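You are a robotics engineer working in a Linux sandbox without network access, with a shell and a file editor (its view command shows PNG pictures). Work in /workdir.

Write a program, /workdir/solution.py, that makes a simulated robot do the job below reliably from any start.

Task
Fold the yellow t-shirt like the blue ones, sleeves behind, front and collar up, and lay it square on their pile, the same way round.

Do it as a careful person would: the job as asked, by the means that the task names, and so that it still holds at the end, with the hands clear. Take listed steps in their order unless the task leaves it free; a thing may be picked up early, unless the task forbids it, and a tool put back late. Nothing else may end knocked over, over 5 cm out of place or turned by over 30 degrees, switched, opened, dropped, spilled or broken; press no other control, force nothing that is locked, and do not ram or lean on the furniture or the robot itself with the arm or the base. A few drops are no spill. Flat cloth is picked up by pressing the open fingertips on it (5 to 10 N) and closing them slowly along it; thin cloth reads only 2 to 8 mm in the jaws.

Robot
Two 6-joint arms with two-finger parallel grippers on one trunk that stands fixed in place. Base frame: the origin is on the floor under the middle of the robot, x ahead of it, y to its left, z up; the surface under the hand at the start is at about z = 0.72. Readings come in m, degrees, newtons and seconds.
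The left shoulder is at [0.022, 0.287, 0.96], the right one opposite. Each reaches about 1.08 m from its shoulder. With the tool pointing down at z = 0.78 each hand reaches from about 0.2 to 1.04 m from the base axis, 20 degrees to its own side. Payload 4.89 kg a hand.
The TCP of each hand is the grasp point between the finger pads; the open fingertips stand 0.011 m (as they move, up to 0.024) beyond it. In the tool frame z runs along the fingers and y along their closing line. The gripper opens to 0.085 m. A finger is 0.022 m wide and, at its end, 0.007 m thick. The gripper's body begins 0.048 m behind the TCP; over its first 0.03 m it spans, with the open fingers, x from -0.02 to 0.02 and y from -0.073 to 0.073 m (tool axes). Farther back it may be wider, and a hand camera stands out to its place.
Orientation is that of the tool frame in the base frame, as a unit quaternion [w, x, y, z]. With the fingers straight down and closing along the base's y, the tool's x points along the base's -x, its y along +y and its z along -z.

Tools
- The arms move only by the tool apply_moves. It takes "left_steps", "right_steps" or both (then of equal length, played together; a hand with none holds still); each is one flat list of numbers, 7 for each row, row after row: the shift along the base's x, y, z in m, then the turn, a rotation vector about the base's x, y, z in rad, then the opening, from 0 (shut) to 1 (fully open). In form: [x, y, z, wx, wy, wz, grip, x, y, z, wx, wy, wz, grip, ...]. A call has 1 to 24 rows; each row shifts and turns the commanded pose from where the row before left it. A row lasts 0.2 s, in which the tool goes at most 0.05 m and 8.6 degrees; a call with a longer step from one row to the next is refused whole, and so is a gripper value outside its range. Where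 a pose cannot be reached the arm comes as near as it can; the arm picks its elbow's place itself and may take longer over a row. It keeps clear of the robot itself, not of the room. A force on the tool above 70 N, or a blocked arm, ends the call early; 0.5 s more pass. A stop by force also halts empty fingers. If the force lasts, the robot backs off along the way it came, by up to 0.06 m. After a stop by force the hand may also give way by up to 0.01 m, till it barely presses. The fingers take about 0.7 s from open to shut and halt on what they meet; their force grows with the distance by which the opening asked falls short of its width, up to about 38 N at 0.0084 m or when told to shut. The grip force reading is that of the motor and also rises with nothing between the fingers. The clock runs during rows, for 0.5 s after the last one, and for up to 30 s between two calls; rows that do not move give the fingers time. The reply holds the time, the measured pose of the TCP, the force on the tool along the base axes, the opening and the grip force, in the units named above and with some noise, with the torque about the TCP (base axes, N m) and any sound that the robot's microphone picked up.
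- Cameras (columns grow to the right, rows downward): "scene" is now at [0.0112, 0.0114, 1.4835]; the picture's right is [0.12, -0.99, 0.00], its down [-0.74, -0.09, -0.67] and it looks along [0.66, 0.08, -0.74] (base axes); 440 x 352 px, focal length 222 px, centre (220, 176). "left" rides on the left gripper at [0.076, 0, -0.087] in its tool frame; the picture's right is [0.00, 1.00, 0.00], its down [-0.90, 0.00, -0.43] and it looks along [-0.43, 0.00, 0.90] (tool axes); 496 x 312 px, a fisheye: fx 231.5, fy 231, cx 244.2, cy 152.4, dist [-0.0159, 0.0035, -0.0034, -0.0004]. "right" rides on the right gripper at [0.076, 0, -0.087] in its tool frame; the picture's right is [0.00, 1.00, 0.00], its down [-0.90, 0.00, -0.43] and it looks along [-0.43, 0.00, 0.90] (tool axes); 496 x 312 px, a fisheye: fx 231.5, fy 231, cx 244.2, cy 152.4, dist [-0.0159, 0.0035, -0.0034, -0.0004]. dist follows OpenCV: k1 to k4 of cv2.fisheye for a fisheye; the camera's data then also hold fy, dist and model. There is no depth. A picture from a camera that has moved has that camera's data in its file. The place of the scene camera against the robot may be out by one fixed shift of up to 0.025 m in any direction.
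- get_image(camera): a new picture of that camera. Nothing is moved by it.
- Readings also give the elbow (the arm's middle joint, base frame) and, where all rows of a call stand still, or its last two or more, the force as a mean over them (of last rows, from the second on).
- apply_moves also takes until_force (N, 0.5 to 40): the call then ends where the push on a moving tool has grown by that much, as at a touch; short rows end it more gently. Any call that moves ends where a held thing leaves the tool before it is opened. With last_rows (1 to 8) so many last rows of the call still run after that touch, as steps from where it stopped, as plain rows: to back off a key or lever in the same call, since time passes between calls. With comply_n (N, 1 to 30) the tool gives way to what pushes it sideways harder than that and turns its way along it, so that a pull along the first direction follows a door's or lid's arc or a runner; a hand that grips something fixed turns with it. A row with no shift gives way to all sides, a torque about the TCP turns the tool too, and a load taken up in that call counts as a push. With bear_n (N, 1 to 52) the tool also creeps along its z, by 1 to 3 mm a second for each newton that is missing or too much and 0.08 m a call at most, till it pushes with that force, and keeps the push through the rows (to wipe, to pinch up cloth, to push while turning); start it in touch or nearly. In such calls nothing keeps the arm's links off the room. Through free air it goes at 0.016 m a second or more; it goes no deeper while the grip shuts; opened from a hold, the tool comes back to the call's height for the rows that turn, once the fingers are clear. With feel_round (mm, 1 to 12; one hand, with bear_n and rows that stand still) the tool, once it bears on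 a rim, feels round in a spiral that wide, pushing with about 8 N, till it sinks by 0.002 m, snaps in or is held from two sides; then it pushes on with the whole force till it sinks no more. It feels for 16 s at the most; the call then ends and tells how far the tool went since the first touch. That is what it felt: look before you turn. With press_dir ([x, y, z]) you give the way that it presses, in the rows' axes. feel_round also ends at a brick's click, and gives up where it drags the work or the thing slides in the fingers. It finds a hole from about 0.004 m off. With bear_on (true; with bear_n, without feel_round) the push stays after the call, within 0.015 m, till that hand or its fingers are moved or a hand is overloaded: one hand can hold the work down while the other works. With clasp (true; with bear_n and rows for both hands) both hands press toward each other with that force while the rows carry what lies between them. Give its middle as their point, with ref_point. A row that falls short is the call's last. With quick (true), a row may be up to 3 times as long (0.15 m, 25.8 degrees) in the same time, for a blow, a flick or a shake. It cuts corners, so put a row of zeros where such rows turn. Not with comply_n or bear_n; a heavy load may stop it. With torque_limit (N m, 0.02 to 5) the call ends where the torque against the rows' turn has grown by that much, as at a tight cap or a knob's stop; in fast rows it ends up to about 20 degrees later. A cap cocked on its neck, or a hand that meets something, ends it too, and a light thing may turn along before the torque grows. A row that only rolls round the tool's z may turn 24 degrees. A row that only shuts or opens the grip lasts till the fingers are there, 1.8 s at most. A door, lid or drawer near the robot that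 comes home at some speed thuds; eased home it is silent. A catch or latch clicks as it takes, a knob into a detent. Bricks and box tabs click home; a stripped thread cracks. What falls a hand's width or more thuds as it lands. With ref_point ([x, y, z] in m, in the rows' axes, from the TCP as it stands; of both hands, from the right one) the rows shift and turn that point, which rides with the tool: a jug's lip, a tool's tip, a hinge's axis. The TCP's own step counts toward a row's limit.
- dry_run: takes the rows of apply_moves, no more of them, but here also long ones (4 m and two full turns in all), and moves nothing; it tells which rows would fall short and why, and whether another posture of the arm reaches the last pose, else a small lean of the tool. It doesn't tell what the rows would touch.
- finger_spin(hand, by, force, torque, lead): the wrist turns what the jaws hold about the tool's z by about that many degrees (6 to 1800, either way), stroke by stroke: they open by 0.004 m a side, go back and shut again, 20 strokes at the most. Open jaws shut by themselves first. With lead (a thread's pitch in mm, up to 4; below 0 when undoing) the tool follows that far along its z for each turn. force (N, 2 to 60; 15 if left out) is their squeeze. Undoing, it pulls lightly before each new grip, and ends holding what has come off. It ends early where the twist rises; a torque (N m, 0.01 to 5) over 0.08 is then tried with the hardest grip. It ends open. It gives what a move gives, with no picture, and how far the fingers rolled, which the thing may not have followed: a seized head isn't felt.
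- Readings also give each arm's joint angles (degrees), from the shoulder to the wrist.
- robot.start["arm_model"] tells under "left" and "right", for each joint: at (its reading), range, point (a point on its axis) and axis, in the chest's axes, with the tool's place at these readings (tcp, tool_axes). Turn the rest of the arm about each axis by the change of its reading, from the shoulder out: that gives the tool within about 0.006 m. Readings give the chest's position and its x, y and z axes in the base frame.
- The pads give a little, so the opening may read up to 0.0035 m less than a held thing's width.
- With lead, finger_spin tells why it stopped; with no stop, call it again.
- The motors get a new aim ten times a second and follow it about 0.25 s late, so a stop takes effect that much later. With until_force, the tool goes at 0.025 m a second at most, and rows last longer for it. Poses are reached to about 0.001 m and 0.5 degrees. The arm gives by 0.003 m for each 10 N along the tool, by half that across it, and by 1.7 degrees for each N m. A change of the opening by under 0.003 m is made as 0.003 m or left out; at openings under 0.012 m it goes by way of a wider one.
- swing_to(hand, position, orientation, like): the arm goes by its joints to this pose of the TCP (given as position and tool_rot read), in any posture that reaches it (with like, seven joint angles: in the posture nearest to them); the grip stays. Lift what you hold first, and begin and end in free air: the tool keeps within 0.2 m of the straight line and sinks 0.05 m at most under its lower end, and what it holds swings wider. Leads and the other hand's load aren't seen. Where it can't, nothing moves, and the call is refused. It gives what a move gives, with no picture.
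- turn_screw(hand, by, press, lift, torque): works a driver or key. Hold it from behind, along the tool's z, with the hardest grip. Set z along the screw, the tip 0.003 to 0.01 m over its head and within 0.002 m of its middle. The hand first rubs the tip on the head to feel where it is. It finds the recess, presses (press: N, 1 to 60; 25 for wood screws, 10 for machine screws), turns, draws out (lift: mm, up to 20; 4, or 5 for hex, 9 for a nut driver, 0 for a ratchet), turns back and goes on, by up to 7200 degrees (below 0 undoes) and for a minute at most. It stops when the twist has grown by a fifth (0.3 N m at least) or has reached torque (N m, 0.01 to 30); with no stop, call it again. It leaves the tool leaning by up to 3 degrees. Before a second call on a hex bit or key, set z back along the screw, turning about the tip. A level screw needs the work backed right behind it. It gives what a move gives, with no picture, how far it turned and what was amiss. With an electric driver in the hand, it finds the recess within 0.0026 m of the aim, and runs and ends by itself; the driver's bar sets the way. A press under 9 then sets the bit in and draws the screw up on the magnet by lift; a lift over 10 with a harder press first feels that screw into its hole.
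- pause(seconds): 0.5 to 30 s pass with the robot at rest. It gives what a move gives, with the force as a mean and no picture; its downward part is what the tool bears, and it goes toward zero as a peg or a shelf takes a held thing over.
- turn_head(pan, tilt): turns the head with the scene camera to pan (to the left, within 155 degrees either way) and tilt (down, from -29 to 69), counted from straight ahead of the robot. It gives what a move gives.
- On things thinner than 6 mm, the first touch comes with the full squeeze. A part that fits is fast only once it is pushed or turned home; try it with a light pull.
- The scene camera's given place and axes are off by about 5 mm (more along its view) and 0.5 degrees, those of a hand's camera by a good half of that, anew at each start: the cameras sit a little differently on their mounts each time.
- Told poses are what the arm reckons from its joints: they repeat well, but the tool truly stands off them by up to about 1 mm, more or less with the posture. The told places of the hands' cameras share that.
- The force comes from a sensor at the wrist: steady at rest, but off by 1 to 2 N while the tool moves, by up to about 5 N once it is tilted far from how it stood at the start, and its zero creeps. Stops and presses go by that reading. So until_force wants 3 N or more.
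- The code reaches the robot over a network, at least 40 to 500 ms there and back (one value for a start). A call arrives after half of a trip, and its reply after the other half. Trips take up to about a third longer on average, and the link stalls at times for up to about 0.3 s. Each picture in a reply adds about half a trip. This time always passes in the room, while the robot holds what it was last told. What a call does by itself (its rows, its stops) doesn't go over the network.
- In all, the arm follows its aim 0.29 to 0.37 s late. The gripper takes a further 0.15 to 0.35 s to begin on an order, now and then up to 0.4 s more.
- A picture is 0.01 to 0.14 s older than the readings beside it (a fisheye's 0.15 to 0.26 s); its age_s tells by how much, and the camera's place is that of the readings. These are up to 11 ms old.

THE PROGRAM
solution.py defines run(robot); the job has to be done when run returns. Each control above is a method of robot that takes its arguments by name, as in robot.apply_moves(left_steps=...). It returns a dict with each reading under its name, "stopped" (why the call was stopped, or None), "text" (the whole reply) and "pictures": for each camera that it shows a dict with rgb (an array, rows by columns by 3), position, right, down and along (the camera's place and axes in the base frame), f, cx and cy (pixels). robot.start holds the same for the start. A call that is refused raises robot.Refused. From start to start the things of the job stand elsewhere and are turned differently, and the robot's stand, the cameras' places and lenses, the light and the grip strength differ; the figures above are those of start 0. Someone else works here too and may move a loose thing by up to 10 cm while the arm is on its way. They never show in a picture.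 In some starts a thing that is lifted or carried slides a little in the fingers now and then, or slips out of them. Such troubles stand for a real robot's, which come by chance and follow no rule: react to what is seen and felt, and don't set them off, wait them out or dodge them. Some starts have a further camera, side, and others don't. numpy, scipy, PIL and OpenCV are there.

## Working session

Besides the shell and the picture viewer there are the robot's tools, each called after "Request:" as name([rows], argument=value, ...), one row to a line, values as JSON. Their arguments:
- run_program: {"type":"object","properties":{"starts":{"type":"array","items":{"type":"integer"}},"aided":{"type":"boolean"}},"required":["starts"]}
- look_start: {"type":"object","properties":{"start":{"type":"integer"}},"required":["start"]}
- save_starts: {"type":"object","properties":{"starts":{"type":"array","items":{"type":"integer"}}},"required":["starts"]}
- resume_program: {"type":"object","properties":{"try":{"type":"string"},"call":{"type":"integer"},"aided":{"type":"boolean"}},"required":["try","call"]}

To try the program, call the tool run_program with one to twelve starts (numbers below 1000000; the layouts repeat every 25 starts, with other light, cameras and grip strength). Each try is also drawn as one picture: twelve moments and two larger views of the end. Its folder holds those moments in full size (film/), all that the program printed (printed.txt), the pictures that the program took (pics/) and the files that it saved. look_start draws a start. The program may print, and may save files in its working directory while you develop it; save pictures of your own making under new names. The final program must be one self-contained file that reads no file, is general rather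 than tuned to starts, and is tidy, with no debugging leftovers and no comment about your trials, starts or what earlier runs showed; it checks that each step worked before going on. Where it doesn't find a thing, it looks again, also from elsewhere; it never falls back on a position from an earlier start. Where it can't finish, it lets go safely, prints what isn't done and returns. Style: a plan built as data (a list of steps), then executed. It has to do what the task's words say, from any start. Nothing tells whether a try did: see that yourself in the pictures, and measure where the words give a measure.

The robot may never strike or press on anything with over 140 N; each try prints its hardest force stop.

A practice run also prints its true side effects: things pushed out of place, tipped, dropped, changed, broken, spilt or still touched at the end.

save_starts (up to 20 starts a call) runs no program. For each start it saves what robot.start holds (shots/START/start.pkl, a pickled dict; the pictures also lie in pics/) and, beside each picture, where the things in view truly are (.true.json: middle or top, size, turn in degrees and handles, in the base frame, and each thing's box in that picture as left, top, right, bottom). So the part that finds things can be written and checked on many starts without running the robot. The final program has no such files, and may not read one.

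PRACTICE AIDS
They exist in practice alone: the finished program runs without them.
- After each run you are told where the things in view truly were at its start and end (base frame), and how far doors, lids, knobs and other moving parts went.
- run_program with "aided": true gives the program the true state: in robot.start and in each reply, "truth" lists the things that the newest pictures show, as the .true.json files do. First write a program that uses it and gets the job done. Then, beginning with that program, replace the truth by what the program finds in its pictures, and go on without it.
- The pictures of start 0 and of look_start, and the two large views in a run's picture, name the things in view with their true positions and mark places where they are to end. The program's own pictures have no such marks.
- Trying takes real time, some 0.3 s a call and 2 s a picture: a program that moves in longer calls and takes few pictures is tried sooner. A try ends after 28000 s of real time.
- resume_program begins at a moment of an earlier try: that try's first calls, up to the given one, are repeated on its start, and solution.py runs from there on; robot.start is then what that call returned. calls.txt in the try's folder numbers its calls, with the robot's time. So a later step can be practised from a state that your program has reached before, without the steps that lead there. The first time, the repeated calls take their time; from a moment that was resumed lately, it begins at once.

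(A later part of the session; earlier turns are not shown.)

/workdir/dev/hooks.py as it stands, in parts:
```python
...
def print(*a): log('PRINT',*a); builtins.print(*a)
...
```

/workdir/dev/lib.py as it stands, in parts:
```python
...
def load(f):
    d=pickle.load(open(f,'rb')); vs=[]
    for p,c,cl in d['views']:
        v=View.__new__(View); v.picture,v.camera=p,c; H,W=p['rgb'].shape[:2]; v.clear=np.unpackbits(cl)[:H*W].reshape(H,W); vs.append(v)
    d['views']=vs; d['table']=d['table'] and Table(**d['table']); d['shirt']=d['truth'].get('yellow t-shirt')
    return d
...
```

Request:
run_program(starts=[113,114,115,116,117,118,119,120,121,122,123,124])

```text
start 113: the program ran to its end; ended at 217 s after 86 calls; force stops 0; side effects: none; picture: runs/046_start113/film.png
truly, at the start (base frame, m): yellow t-shirt middle [0.69, -0.151, 0.745], its own corners (two of the hem, then the upper outer ends) [[0.624, -0.136, 0.722], [0.682, -0.175, 0.747], [0.688, -0.068, 0.721], [0.65, -0.221, 0.721]], the middle of its top edge [0.776, -0.098, 0.721], 21% lying open; folded blue t-shirt middle [0.716, -0.639, 0.751], turned -60.0 degrees
truly, at the end (base frame, m): yellow t-shirt middle [0.699, -0.638, 0.774], its own corners (two of the hem, then the upper outer ends) [[0.749, -0.541, 0.77], [0.757, -0.626, 0.766], [0.725, -0.577, 0.782], [0.751, -0.641, 0.777]], the middle of its top edge [0.804, -0.574, 0.756], 29% lying open; folded blue t-shirt middle [0.708, -0.648, 0.751], turned -60.0 degrees; folded blue t-shirt middle [0.71, -0.642, 0.73], turned -62.0 degrees
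The yellow shirt lies folded on the pile.

start 114: the program ran to its end; ended at 499 s after 220 calls; force stops 0; side effects: none; picture: runs/046_start114/film.png
truly, at the start (base frame, m): yellow t-shirt middle [0.742, -0.153, 0.745], its own corners (two of the hem, then the upper outer ends) [[0.675, -0.146, 0.722], [0.737, -0.178, 0.747], [0.73, -0.071, 0.721], [0.71, -0.227, 0.721]], the middle of its top edge [0.821, -0.091, 0.721], 21% lying open; folded blue t-shirt middle [0.735, -0.449, 0.751], turned -68.0 degrees; folded blue t-shirt middle [0.733, -0.446, 0.73], turned -70.0 degrees
truly, at the end (base frame, m): yellow t-shirt middle [0.729, -0.457, 0.774], its own corners (two of the hem, then the upper outer ends) [[0.825, -0.389, 0.769], [0.833, -0.449, 0.774], [0.715, -0.424, 0.775], [0.727, -0.441, 0.769]], the middle of its top edge [0.831, -0.431, 0.774], 26% lying open; folded blue t-shirt middle [0.735, -0.449, 0.751], turned -68.0 degrees; folded blue t-shirt middle [0.733, -0.446, 0.73], turned -70.0 degrees
Could not line it up beside the pile: the shirt is not folded neatly: its size is off, something sticks out.
The yellow shirt lies folded on the pile.

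start 115: the program ran to its end; ended at 197 s after 86 calls; force stops 0; side effects: none; picture: runs/046_start115/film.png
truly, at the start (base frame, m): yellow t-shirt middle [0.645, -0.088, 0.745], its own corners (two of the hem, then the upper outer ends) [[0.579, -0.098, 0.722], [0.647, -0.113, 0.747], [0.612, -0.011, 0.721], [0.634, -0.167, 0.721]], the middle of its top edge [0.706, -0.007, 0.721], 21% lying open; folded blue t-shirt middle [0.67, -0.567, 0.751], turned -80.0 degrees; folded blue t-shirt middle [0.67, -0.558, 0.73], turned -83.0 degrees
truly, at the end (base frame, m): yellow t-shirt middle [0.652, -0.566, 0.773], its own corners (two of the hem, then the upper outer ends) [[0.742, -0.47, 0.769], [0.745, -0.565, 0.772], [0.673, -0.51, 0.775], [0.711, -0.588, 0.774]], the middle of its top edge [0.77, -0.554, 0.763], 29% lying open; folded blue t-shirt middle [0.67, -0.567, 0.751], turned -80.0 degrees; folded blue t-shirt middle [0.67, -0.558, 0.73], turned -83.0 degrees
The yellow shirt lies folded on the pile.

start 116: the program ran to its end; ended at 226 s after 92 calls; force stops 0; side effects: none; picture: runs/046_start116/film.png
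truly, at the start (base frame, m): yellow t-shirt middle [0.429, -0.513, 0.745], its own corners (two of the hem, then the upper outer ends) [[0.366, -0.49, 0.722], [0.419, -0.536, 0.747], [0.437, -0.43, 0.721], [0.382, -0.577, 0.721]], the middle of its top edge [0.521, -0.471, 0.721], 21% lying open
truly, at the end (base frame, m): yellow t-shirt middle [0.135, -0.819, 0.775], its own corners (two of the hem, then the upper outer ends) [[0.198, -0.895, 0.769], [0.127, -0.901, 0.777], [0.137, -0.834, 0.77], [0.181, -0.81, 0.771]], the middle of its top edge [0.16, -0.937, 0.763], 28% lying open; folded blue t-shirt middle [0.142, -0.838, 0.751], turned -165.0 degrees; folded blue t-shirt middle [0.147, -0.831, 0.73], turned -167.0 degrees
The yellow shirt lies folded on the pile.

start 117: the program ran to its end; ended at 214 s after 94 calls; force stops 0; side effects: none; picture: runs/046_start117/film.png
truly, at the start (base frame, m): yellow t-shirt middle [0.771, -0.248, 0.745], its own corners (two of the hem, then the upper outer ends) [[0.704, -0.242, 0.722], [0.767, -0.273, 0.747], [0.758, -0.166, 0.721], [0.741, -0.323, 0.721]], the middle of its top edge [0.849, -0.184, 0.721], 20% lying open; folded blue t-shirt middle [0.831, -0.511, 0.751], turned -75.0 degrees; folded blue t-shirt middle [0.83, -0.502, 0.73], turned -78.0 degrees
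truly, at the end (base frame, m): yellow t-shirt middle [0.817, -0.514, 0.774], its own corners (two of the hem, then the upper outer ends) [[0.903, -0.434, 0.768], [0.907, -0.514, 0.766], [0.867, -0.492, 0.779], [0.838, -0.553, 0.771]], the middle of its top edge [0.936, -0.484, 0.763], 28% lying open; folded blue t-shirt middle [0.831, -0.511, 0.751], turned -75.0 degrees; folded blue t-shirt middle [0.83, -0.502, 0.73], turned -78.0 degrees
The yellow shirt lies folded on the pile.

start 118: the program ran to its end; ended at 222 s after 87 calls; force stops 0; side effects: none; picture: runs/046_start118/film.png
truly, at the start (base frame, m): yellow t-shirt middle [0.735, -0.198, 0.745], its own corners (two of the hem, then the upper outer ends) [[0.669, -0.208, 0.722], [0.737, -0.223, 0.747], [0.703, -0.121, 0.721], [0.723, -0.278, 0.721]], the middle of its top edge [0.797, -0.118, 0.721], 20% lying open; folded blue t-shirt middle [0.717, -0.538, 0.751], turned -75.0 degrees; folded blue t-shirt middle [0.716, -0.529, 0.73], turned -77.0 degrees
truly, at the end (base frame, m): yellow t-shirt middle [0.7, -0.538, 0.773], its own corners (two of the hem, then the upper outer ends) [[0.784, -0.472, 0.77], [0.789, -0.535, 0.769], [0.714, -0.473, 0.775], [0.754, -0.57, 0.77]], the middle of its top edge [0.817, -0.51, 0.763], 27% lying open; folded blue t-shirt middle [0.717, -0.538, 0.751], turned -75.0 degrees; folded blue t-shirt middle [0.716, -0.529, 0.73], turned -77.0 degrees
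The yellow shirt lies folded on the pile.

start 119: the program ran to its end; ended at 215 s after 94 calls; force stops 0; side effects: none; picture: runs/046_start119/film.png
truly, at the start (base frame, m): yellow t-shirt middle [0.726, -0.189, 0.745], its own corners (two of the hem, then the upper outer ends) [[0.659, -0.198, 0.722], [0.727, -0.214, 0.747], [0.696, -0.112, 0.721], [0.713, -0.268, 0.721]], the middle of its top edge [0.789, -0.11, 0.721], 20% lying open; folded blue t-shirt middle [0.704, -0.576, 0.751], turned -114.0 degrees; folded blue t-shirt middle [0.702, -0.567, 0.73], turned -116.0 degrees
truly, at the end (base frame, m): yellow t-shirt middle [0.686, -0.57, 0.775], its own corners (two of the hem, then the upper outer ends) [[0.791, -0.557, 0.763], [0.747, -0.632, 0.773], [0.727, -0.589, 0.783], [0.725, -0.579, 0.778]], the middle of its top edge [0.802, -0.61, 0.763], 30% lying open; folded blue t-shirt middle [0.702, -0.576, 0.751], turned -114.0 degrees; folded blue t-shirt middle [0.702, -0.567, 0.73], turned -116.0 degrees
The yellow shirt lies folded on the pile.

start 120: the program ran to its end; ended at 254 s after 112 calls; force stops 0; side effects: none; picture: runs/046_start120/film.png
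truly, at the start (base frame, m): yellow t-shirt middle [0.786, -0.216, 0.745], its own corners (two of the hem, then the upper outer ends) [[0.719, -0.219, 0.722], [0.785, -0.242, 0.747], [0.762, -0.137, 0.721], [0.766, -0.294, 0.721]], the middle of its top edge [0.855, -0.143, 0.721], 21% lying open; folded blue t-shirt middle [0.793, -0.619, 0.751], turned -103.0 degrees; folded blue t-shirt middle [0.791, -0.618, 0.73], turned -106.0 degrees
truly, at the end (base frame, m): yellow t-shirt middle [0.779, -0.619, 0.773], its own corners (two of the hem, then the upper outer ends) [[0.906, -0.581, 0.769], [0.863, -0.66, 0.771], [0.839, -0.628, 0.772], [0.79, -0.667, 0.771]], the middle of its top edge [0.888, -0.65, 0.764], 30% lying open; folded blue t-shirt middle [0.793, -0.619, 0.751], turned -103.0 degrees; folded blue t-shirt middle [0.791, -0.618, 0.73], turned -106.0 degrees
Could not see that it lies square: the shirt does not lie square on the pile.
The yellow shirt lies folded on the pile.

start 121: the program ran to its end; ended at 522 s after 197 calls; force stops 0; side effects: none; picture: runs/046_start121/film.png
truly, at the start (base frame, m): yellow t-shirt middle [0.849, -0.228, 0.745], its own corners (two of the hem, then the upper outer ends) [[0.783, -0.238, 0.722], [0.851, -0.253, 0.747], [0.816, -0.151, 0.721], [0.839, -0.307, 0.721]], the middle of its top edge [0.909, -0.146, 0.721], 21% lying open
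truly, at the end (base frame, m): yellow t-shirt middle [0.769, -0.659, 0.774], its own corners (two of the hem, then the upper outer ends) [[0.869, -0.665, 0.772], [0.849, -0.727, 0.772], [0.783, -0.641, 0.775], [0.791, -0.672, 0.766]], the middle of its top edge [0.859, -0.722, 0.774], 28% lying open; folded blue t-shirt middle [0.765, -0.67, 0.751], turned -125.0 degrees; folded blue t-shirt middle [0.789, -0.654, 0.73], turned -118.0 degrees
Could not see that it lies square: the shirt does not lie square on the pile.
Could not line it up beside the pile: the shirt is not folded neatly: its collar does not show in the middle.
The yellow shirt lies folded on the pile.

start 122: the program ran to its end; ended at 386 s after 160 calls; force stops 0; side effects: none; picture: runs/046_start122/film.png
truly, at the start (base frame, m): yellow t-shirt middle [0.714, -0.09, 0.745], its own corners (two of the hem, then the upper outer ends) [[0.649, -0.072, 0.722], [0.705, -0.114, 0.747], [0.715, -0.007, 0.721], [0.671, -0.158, 0.721]], the middle of its top edge [0.802, -0.041, 0.721], 21% lying open; folded blue t-shirt middle [0.842, -0.456, 0.751], turned -78.0 degrees; folded blue t-shirt middle [0.841, -0.447, 0.73], turned -80.0 degrees
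truly, at the end (base frame, m): yellow t-shirt middle [0.828, -0.463, 0.776], its own corners (two of the hem, then the upper outer ends) [[0.912, -0.403, 0.765], [0.927, -0.493, 0.764], [0.886, -0.461, 0.775], [0.865, -0.452, 0.766]], the middle of its top edge [0.947, -0.43, 0.763], 27% lying open; folded blue t-shirt middle [0.842, -0.456, 0.751], turned -78.0 degrees; folded blue t-shirt middle [0.841, -0.447, 0.73], turned -80.0 degrees
The yellow shirt lies folded on the pile.

start 123: the program ran to its end; ended at 201 s after 86 calls; force stops 0; side effects: none; picture: runs/046_start123/film.png
truly, at the start (base frame, m): yellow t-shirt middle [0.768, -0.217, 0.745], its own corners (two of the hem, then the upper outer ends) [[0.701, -0.207, 0.722], [0.762, -0.241, 0.747], [0.759, -0.134, 0.721], [0.734, -0.289, 0.721]], the middle of its top edge [0.85, -0.157, 0.721], 21% lying open; folded blue t-shirt middle [0.742, -0.585, 0.751], turned -65.0 degrees; folded blue t-shirt middle [0.739, -0.584, 0.73], turned -68.0 degrees
truly, at the end (base frame, m): yellow t-shirt middle [0.729, -0.587, 0.773], its own corners (two of the hem, then the upper outer ends) [[0.813, -0.508, 0.772], [0.825, -0.578, 0.773], [0.739, -0.53, 0.775], [0.783, -0.621, 0.771]], the middle of its top edge [0.838, -0.545, 0.764], 28% lying open; folded blue t-shirt middle [0.741, -0.586, 0.751], turned -66.0 degrees; folded blue t-shirt middle [0.739, -0.584, 0.73], turned -68.0 degrees
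The yellow shirt lies folded on the pile.

start 124: the program ran to its end; ended at 378 s after 155 calls; force stops 0; side effects: none; picture: runs/046_start124/film.png
truly, at the start (base frame, m): yellow t-shirt middle [0.795, -0.113, 0.745], its own corners (two of the hem, then the upper outer ends) [[0.728, -0.112, 0.722], [0.793, -0.138, 0.747], [0.776, -0.032, 0.721], [0.77, -0.189, 0.721]], the middle of its top edge [0.868, -0.043, 0.721], 21% lying open; folded blue t-shirt middle [0.727, -0.465, 0.751], turned -74.0 degrees; folded blue t-shirt middle [0.725, -0.458, 0.73], turned -76.0 degrees
truly, at the end (base frame, m): yellow t-shirt middle [0.716, -0.466, 0.774], its own corners (two of the hem, then the upper outer ends) [[0.793, -0.39, 0.782], [0.81, -0.483, 0.773], [0.737, -0.412, 0.781], [0.748, -0.366, 0.775]], the middle of its top edge [0.826, -0.462, 0.763], 28% lying open; folded blue t-shirt middle [0.724, -0.468, 0.751], turned -74.0 degrees; folded blue t-shirt middle [0.725, -0.458, 0.73], turned -76.0 degrees
The yellow shirt lies folded on the pile.
```

```bash
cd /workdir; cat dev/t_end.py; python3 dev/t_end.py 046_start113 0.708 -0.648 -60 046_start114 0.735 -0.449 -68 046_start115 0.67 -0.567 -80 046_start116 0.142 -0.838 -165 046_start117 0.831 -0.511 -75 046_start118 0.717 -0.538 -75 046_start119 0.702 -0.576 -114 046_start120 0.793 -0.619 -103 046_start121 0.765 -0.67 -125 046_start122 0.842 -0.456 -78 046_start123 0.741 -0.586 -66 046_start124 0.724 -0.468 -74
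```

```text
exec(open('/workdir/dev/lib.py').read())
# args: run x y yaw ...
ims=[]; a=sys.argv[1:]
for run,x,y,yaw in zip(a[::4],a[1::4],a[2::4],a[3::4]):
    m=Box(np.array([float(x),float(y)]),heading(np.radians(float(yaw)+90)),0.189,0.229)
    n,t,fs=groups('runs/'+run)[-1]; vs=[pic(f) for f in fs]; sh=Sheet(vs,m.origin,BIG,0.05)
    b=fit_box(sh.grid,sh.mask,m.ahead); yy=b.local(sh.outline)[1]; b=replace(b,origin=b.place(0,(yy.min()+yy.max())/2),length=np.ptp(yy)); X,Y=m.local(sh.outline)
    col=Tracer(sh).find(FOLDED_NECKLINE,NECK,b.ahead,slack=0.15)
    print(run,'size %.0fx%.0f'%(b.width*1e3,b.length*1e3),'turn %.1f'%np.degrees(wrap(bearing(b.ahead)-bearing(m.ahead))),'edges',np.round(np.array([X.max()-.0945,-X.min()-.0945,-Y.min()-.1145,Y.max()-.1145])*1e3),'out %.0f'%(b.distance(sh.outline).max()*1e3),'fill %.2f'%(sh.area/b.width/b.length),'collar x %.0f'%(b.local(col.place(*NECK))[0]*1e3),faults(sh,b,m))
    g=Grid(m.origin,.16,.001,m.ahead); rgb,_=vs[-1].flattened(g,0.05); im=bgr(rgb*1.0)
    cv2.polylines(im,[np.round(g.pixel(m.place(np.array([-1,1,1,-1])*m.width/2,np.array([-1,-1,1,1])*m.length/2))).astype('i4')],True,(0,0,255),1)
    ims.append(label(im,run))
while len(ims)%5: ims.append(ims[0]*0)
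cv2.imwrite('/workdir/pics/a.png',np.vstack([np.hstack(ims[i:i+5]) for i in range(0,len(ims),5)]))Traceback (most recent call last):
  File "/workdir/dev/t_end.py", line 9, in <module>
    print(run,'size %.0fx%.0f'%(b.width*1e3,b.length*1e3),'turn %.1f'%np.degrees(wrap(bearing(b.ahead)-bearing(m.ahead))),'edges',np.round(np.array([X.max()-.0945,-X.min()-.0945,-Y.min()-.1145,Y.max()-.1145])*1e3),'out %.0f'%(b.distance(sh.outline).max()*1e3),'fill %.2f'%(sh.area/b.width/b.length),'collar x %.0f'%(b.local(col.place(*NECK))[0]*1e3),faults(sh,b,m))
                                                                                                                                                                                                                                                                                                                                                              ~~~~~~^^^^^^^^
TypeError: faults() missing 1 required positional argument: 'on_pile'
```

```bash
cd /workdir; sed -i 's/faults(sh,b,m))/faults(sh,b,m,True))/' dev/t_end.py; python3 dev/t_end.py 046_start113 0.708 -0.648 -60 046_start114 0.735 -0.449 -68 046_start115 0.67 -0.567 -80 046_start116 0.142 -0.838 -165 046_start117 0.831 -0.511 -75 046_start118 0.717 -0.538 -75 046_start119 0.702 -0.576 -114 046_start120 0.793 -0.619 -103 046_start121 0.765 -0.67 -125 046_start122 0.842 -0.456 -78 046_start123 0.741 -0.586 -66 046_start124 0.724 -0.468 -74
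```

```text
046_start113 size 184x227 turn 4.4 edges [ 17.  -9.   9. -10.] out 5 fill 0.93 collar x -3 []
046_start114 size 184x214 turn -3.7 edges [-14.  10.  -6.  -5.] out 5 fill 0.94 collar x -8 []
046_start115 size 188x226 turn 3.3 edges [14. -2. -5.  2.] out 10 fill 0.92 collar x -9 []
046_start116 size 180x230 turn 0.1 edges [ -5.   2. -10.  11.] out 6 fill 0.93 collar x -4 []
046_start117 size 180x227 turn 1.6 edges [ 1. -5. -4.  4.] out 4 fill 0.93 collar x -9 []
046_start118 size 182x231 turn 3.4 edges [ 9. -8. -0.  4.] out 4 fill 0.93 collar x -7 []
046_start119 size 197x241 turn 5.8 edges [ 9. 10.  6.  8.] out 1 fill 0.91 collar x -4 []
046_start120 size 204x220 turn -1.3 edges [ 7. 13. -5. -2.] out 4 fill 0.92 collar x -8 []
046_start121 size 188x215 turn 7.2 edges [ 21.  -7.   7. -11.] out 4 fill 0.95 collar x -16 []
046_start122 size 188x237 turn -1.9 edges [-3.  7.  1.  6.] out 2 fill 0.90 collar x 6 []
046_start123 size 186x224 turn -1.7 edges [ 1. -0. -4.  2.] out 5 fill 0.93 collar x -3 []
046_start124 size 192x219 turn -3.6 edges [ -1.  13. -11.   5.] out 6 fill 0.91 collar x -11 []
```

View /workdir/pics/a.png

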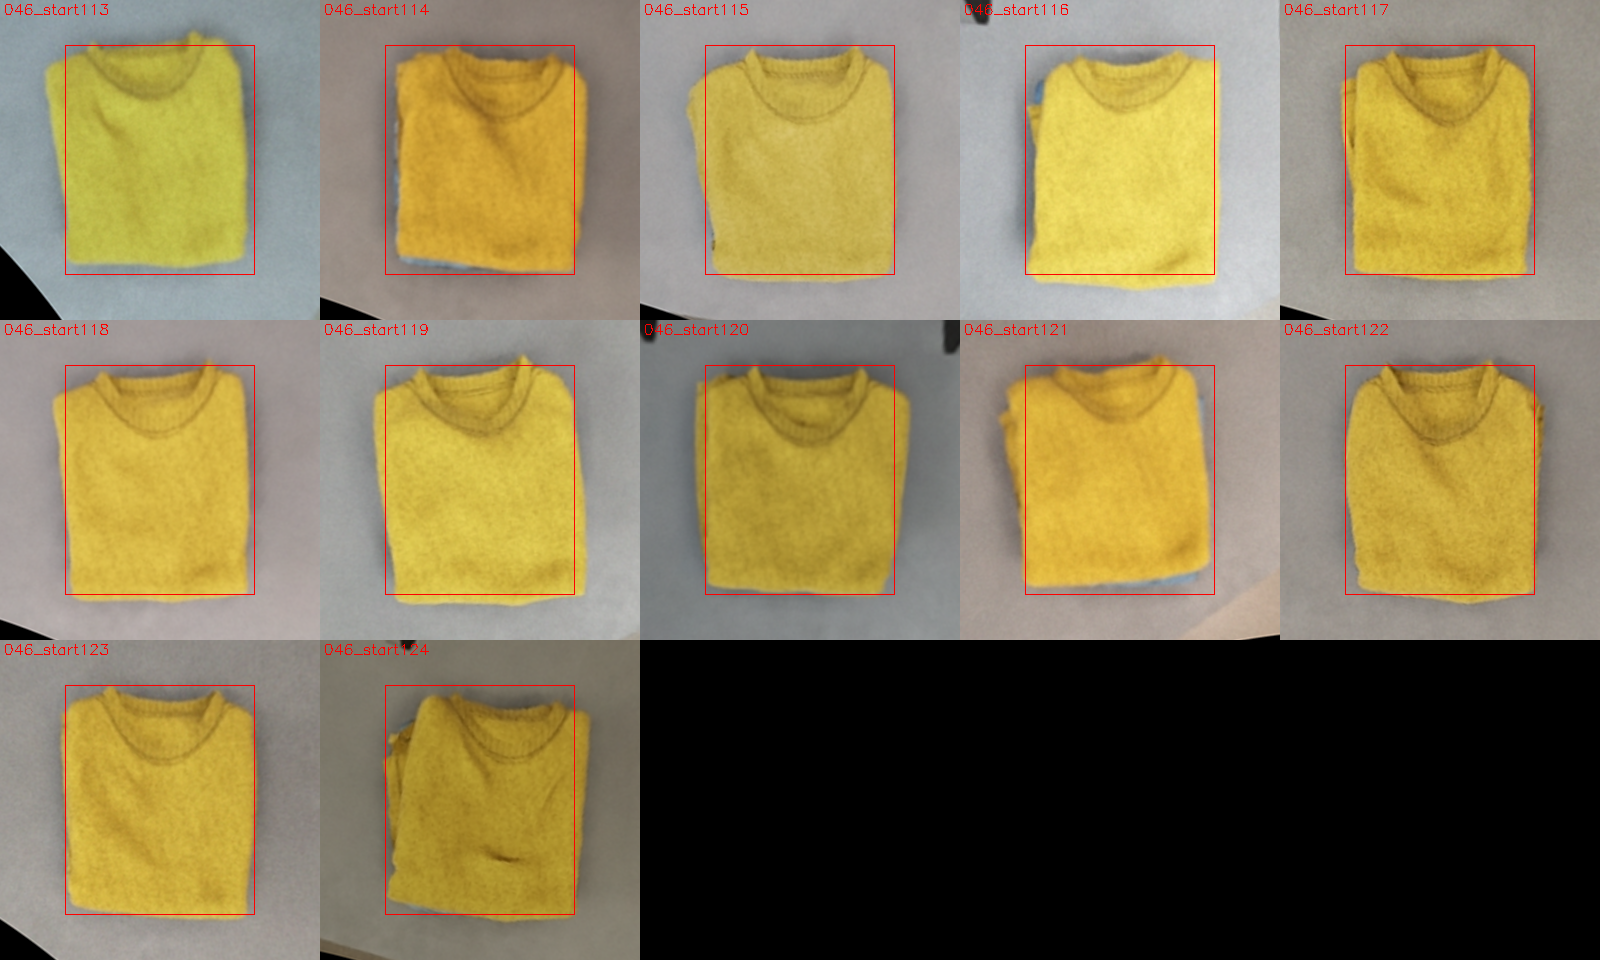

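View /workdir/runs/046_start121/film.png

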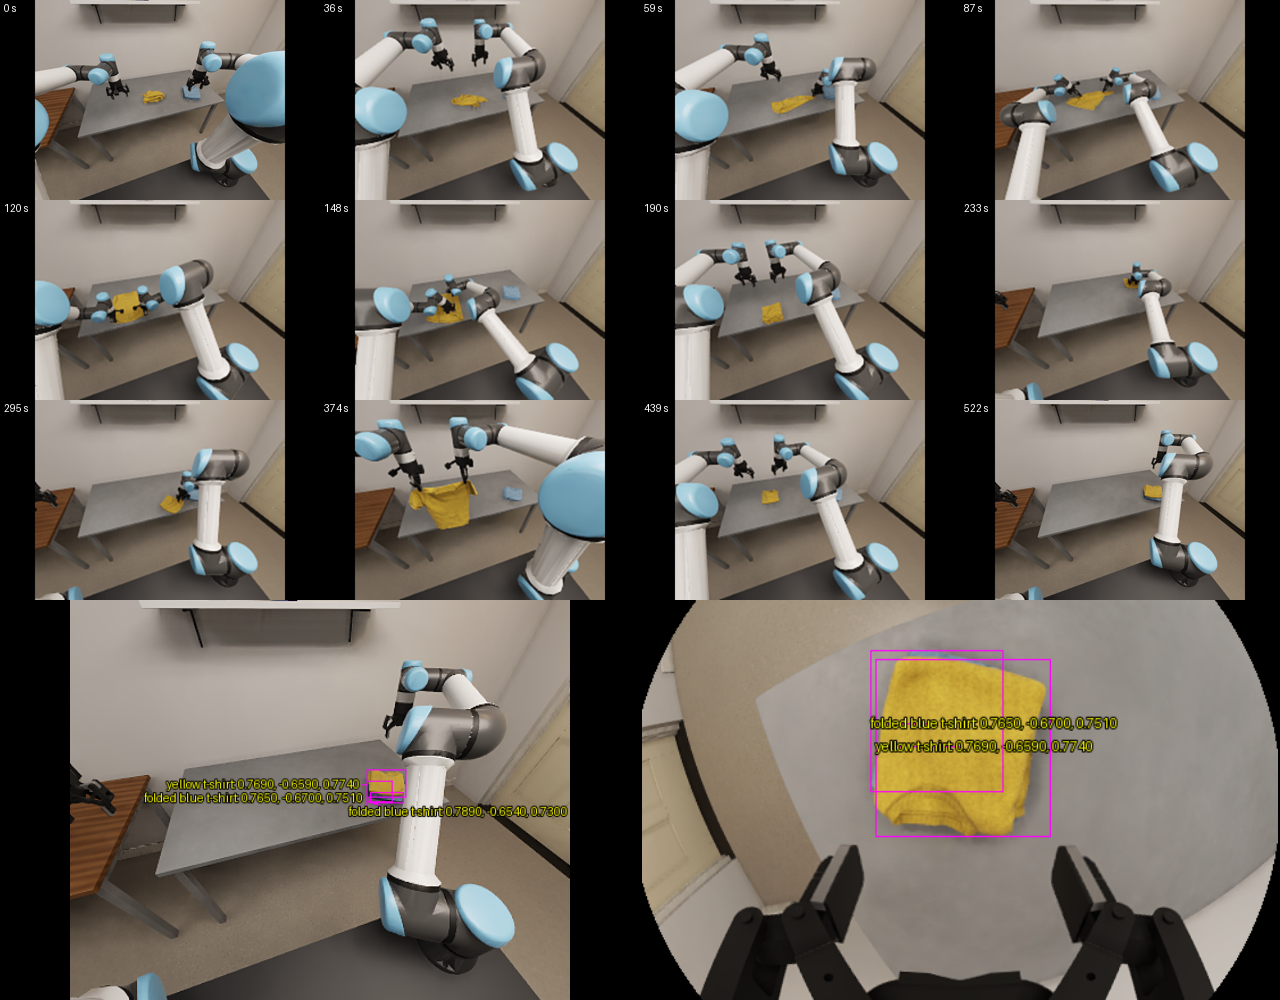

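View /workdir/runs/046_start124/film.png

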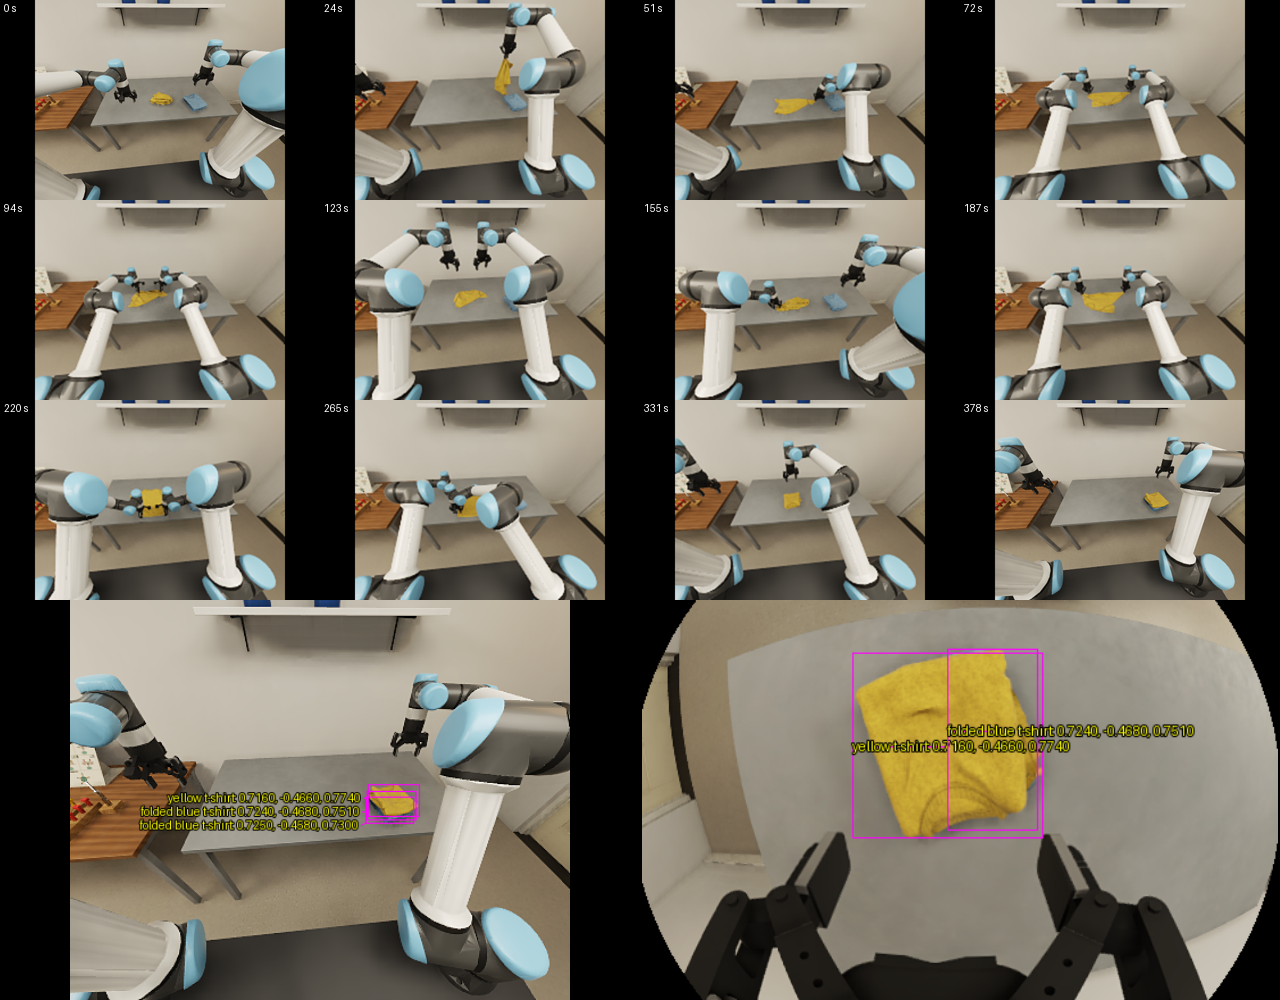

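```bash
cd /workdir; ls runs | grep -E "start(21|46|71|96)$"; for f in shots/21/pics/*.true.json; do echo $f; python3 -c "
import json,sys
d=json.load(open('$f'))
for t in (d if isinstance(d,list) else d.get('things',d)): print(str(t)[:250])"; done
```

```text
008_start21
009_start21
028_start21
031_start21
041_start46
042_start71
shots/21/pics/000_left.true.json
{'name': 'yellow t-shirt', 'centre': [0.849, -0.228, 0.745], 'corners': [[0.867, -0.345, 0.738], [0.942, -0.129, 0.724], [0.812, -0.104, 0.741], [0.79, -0.314, 0.731]], 'top_z': 0.793, 'own_corners': [[0.783, -0.238, 0.722], [0.851, -0.253, 0.747], [
{'name': 'folded blue t-shirt', 'centre': [0.799, -0.661, 0.751], 'size': [0.189, 0.229, 0.021], 'yaw': -113.0, 'tilt': 0, 'foot_top_z': [0.741, 0.762], 'box': [3, 158, 47, 229]}
{'name': 'folded blue t-shirt', 'centre': [0.797, -0.652, 0.73], 'size': [0.189, 0.229, 0.021], 'yaw': -115.0, 'tilt': 0, 'foot_top_z': [0.718, 0.742], 'box': [8, 153, 50, 225]}
shots/21/pics/000_right.true.json
{'name': 'yellow t-shirt', 'centre': [0.849, -0.228, 0.745], 'corners': [[0.867, -0.345, 0.738], [0.942, -0.129, 0.724], [0.812, -0.104, 0.741], [0.79, -0.314, 0.731]], 'top_z': 0.793, 'own_corners': [[0.783, -0.238, 0.722], [0.851, -0.253, 0.747], [
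{'name': 'folded blue t-shirt', 'centre': [0.799, -0.661, 0.751], 'size': [0.189, 0.229, 0.021], 'yaw': -113.0, 'tilt': 0, 'foot_top_z': [0.741, 0.762], 'box': [100, 159, 187, 251]}
{'name': 'folded blue t-shirt', 'centre': [0.797, -0.652, 0.73], 'size': [0.189, 0.229, 0.021], 'yaw': -115.0, 'tilt': 0, 'foot_top_z': [0.718, 0.742], 'box': [116, 154, 194, 244]}
shots/21/pics/000_scene.true.json
{'name': 'yellow t-shirt', 'centre': [0.849, -0.228, 0.745], 'corners': [[0.867, -0.345, 0.738], [0.942, -0.129, 0.724], [0.812, -0.104, 0.741], [0.79, -0.314, 0.731]], 'top_z': 0.793, 'own_corners': [[0.783, -0.238, 0.722], [0.851, -0.253, 0.747], [
{'name': 'folded blue t-shirt', 'centre': [0.799, -0.661, 0.751], 'size': [0.189, 0.229, 0.021], 'yaw': -113.0, 'tilt': 0, 'foot_top_z': [0.741, 0.762], 'box': [278, 157, 308, 181]}
{'name': 'folded blue t-shirt', 'centre': [0.797, -0.652, 0.73], 'size': [0.189, 0.229, 0.021], 'yaw': -115.0, 'tilt': 0, 'foot_top_z': [0.718, 0.742], 'box': [276, 164, 306, 184]}
```

```bash
cd /workdir; cat dev/t_seq.py; python3 dev/t_seq.py runs/046_start121 8 200
```

```text
exec(open('/workdir/dev/lib.py').read())
run=sys.argv[1]; cols,w=int(sys.argv[2]),int(sys.argv[3]); lo,hi=(map(float,sys.argv[4:6]) if len(sys.argv)>4 else (0,1e9)); ims=[]
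for n,t,fs in groups(run):
    if not lo<=t<=hi: continue
    try: vs,sh=sheet_of(fs)
    except Exception as e: continue
    H=int(max(90,np.ptp(sh.points,axis=0).max()/0.004+15)); H=min(H,210)
    m=(sh.points.min(0)+sh.points.max(0))/2
    c=sh.grid.pixel(m).astype(int).clip(H,sh.grid.size-H)-H; im=cv2.resize(bgr(sh.rgb[c[1]:c[1]+2*H,c[0]:c[0]+2*H]),(w,w),interpolation=cv2.INTER_CUBIC)
    cv2.putText(im,'%d %.0fs A%.0f'%(n,t,sh.area*1e3),(2,11),0,0.4,(0,0,255),1); ims.append(im)
mont(ims,sys.argv[6] if len(sys.argv)>6 else '/workdir/pics/b.png',cols,w,w)
```

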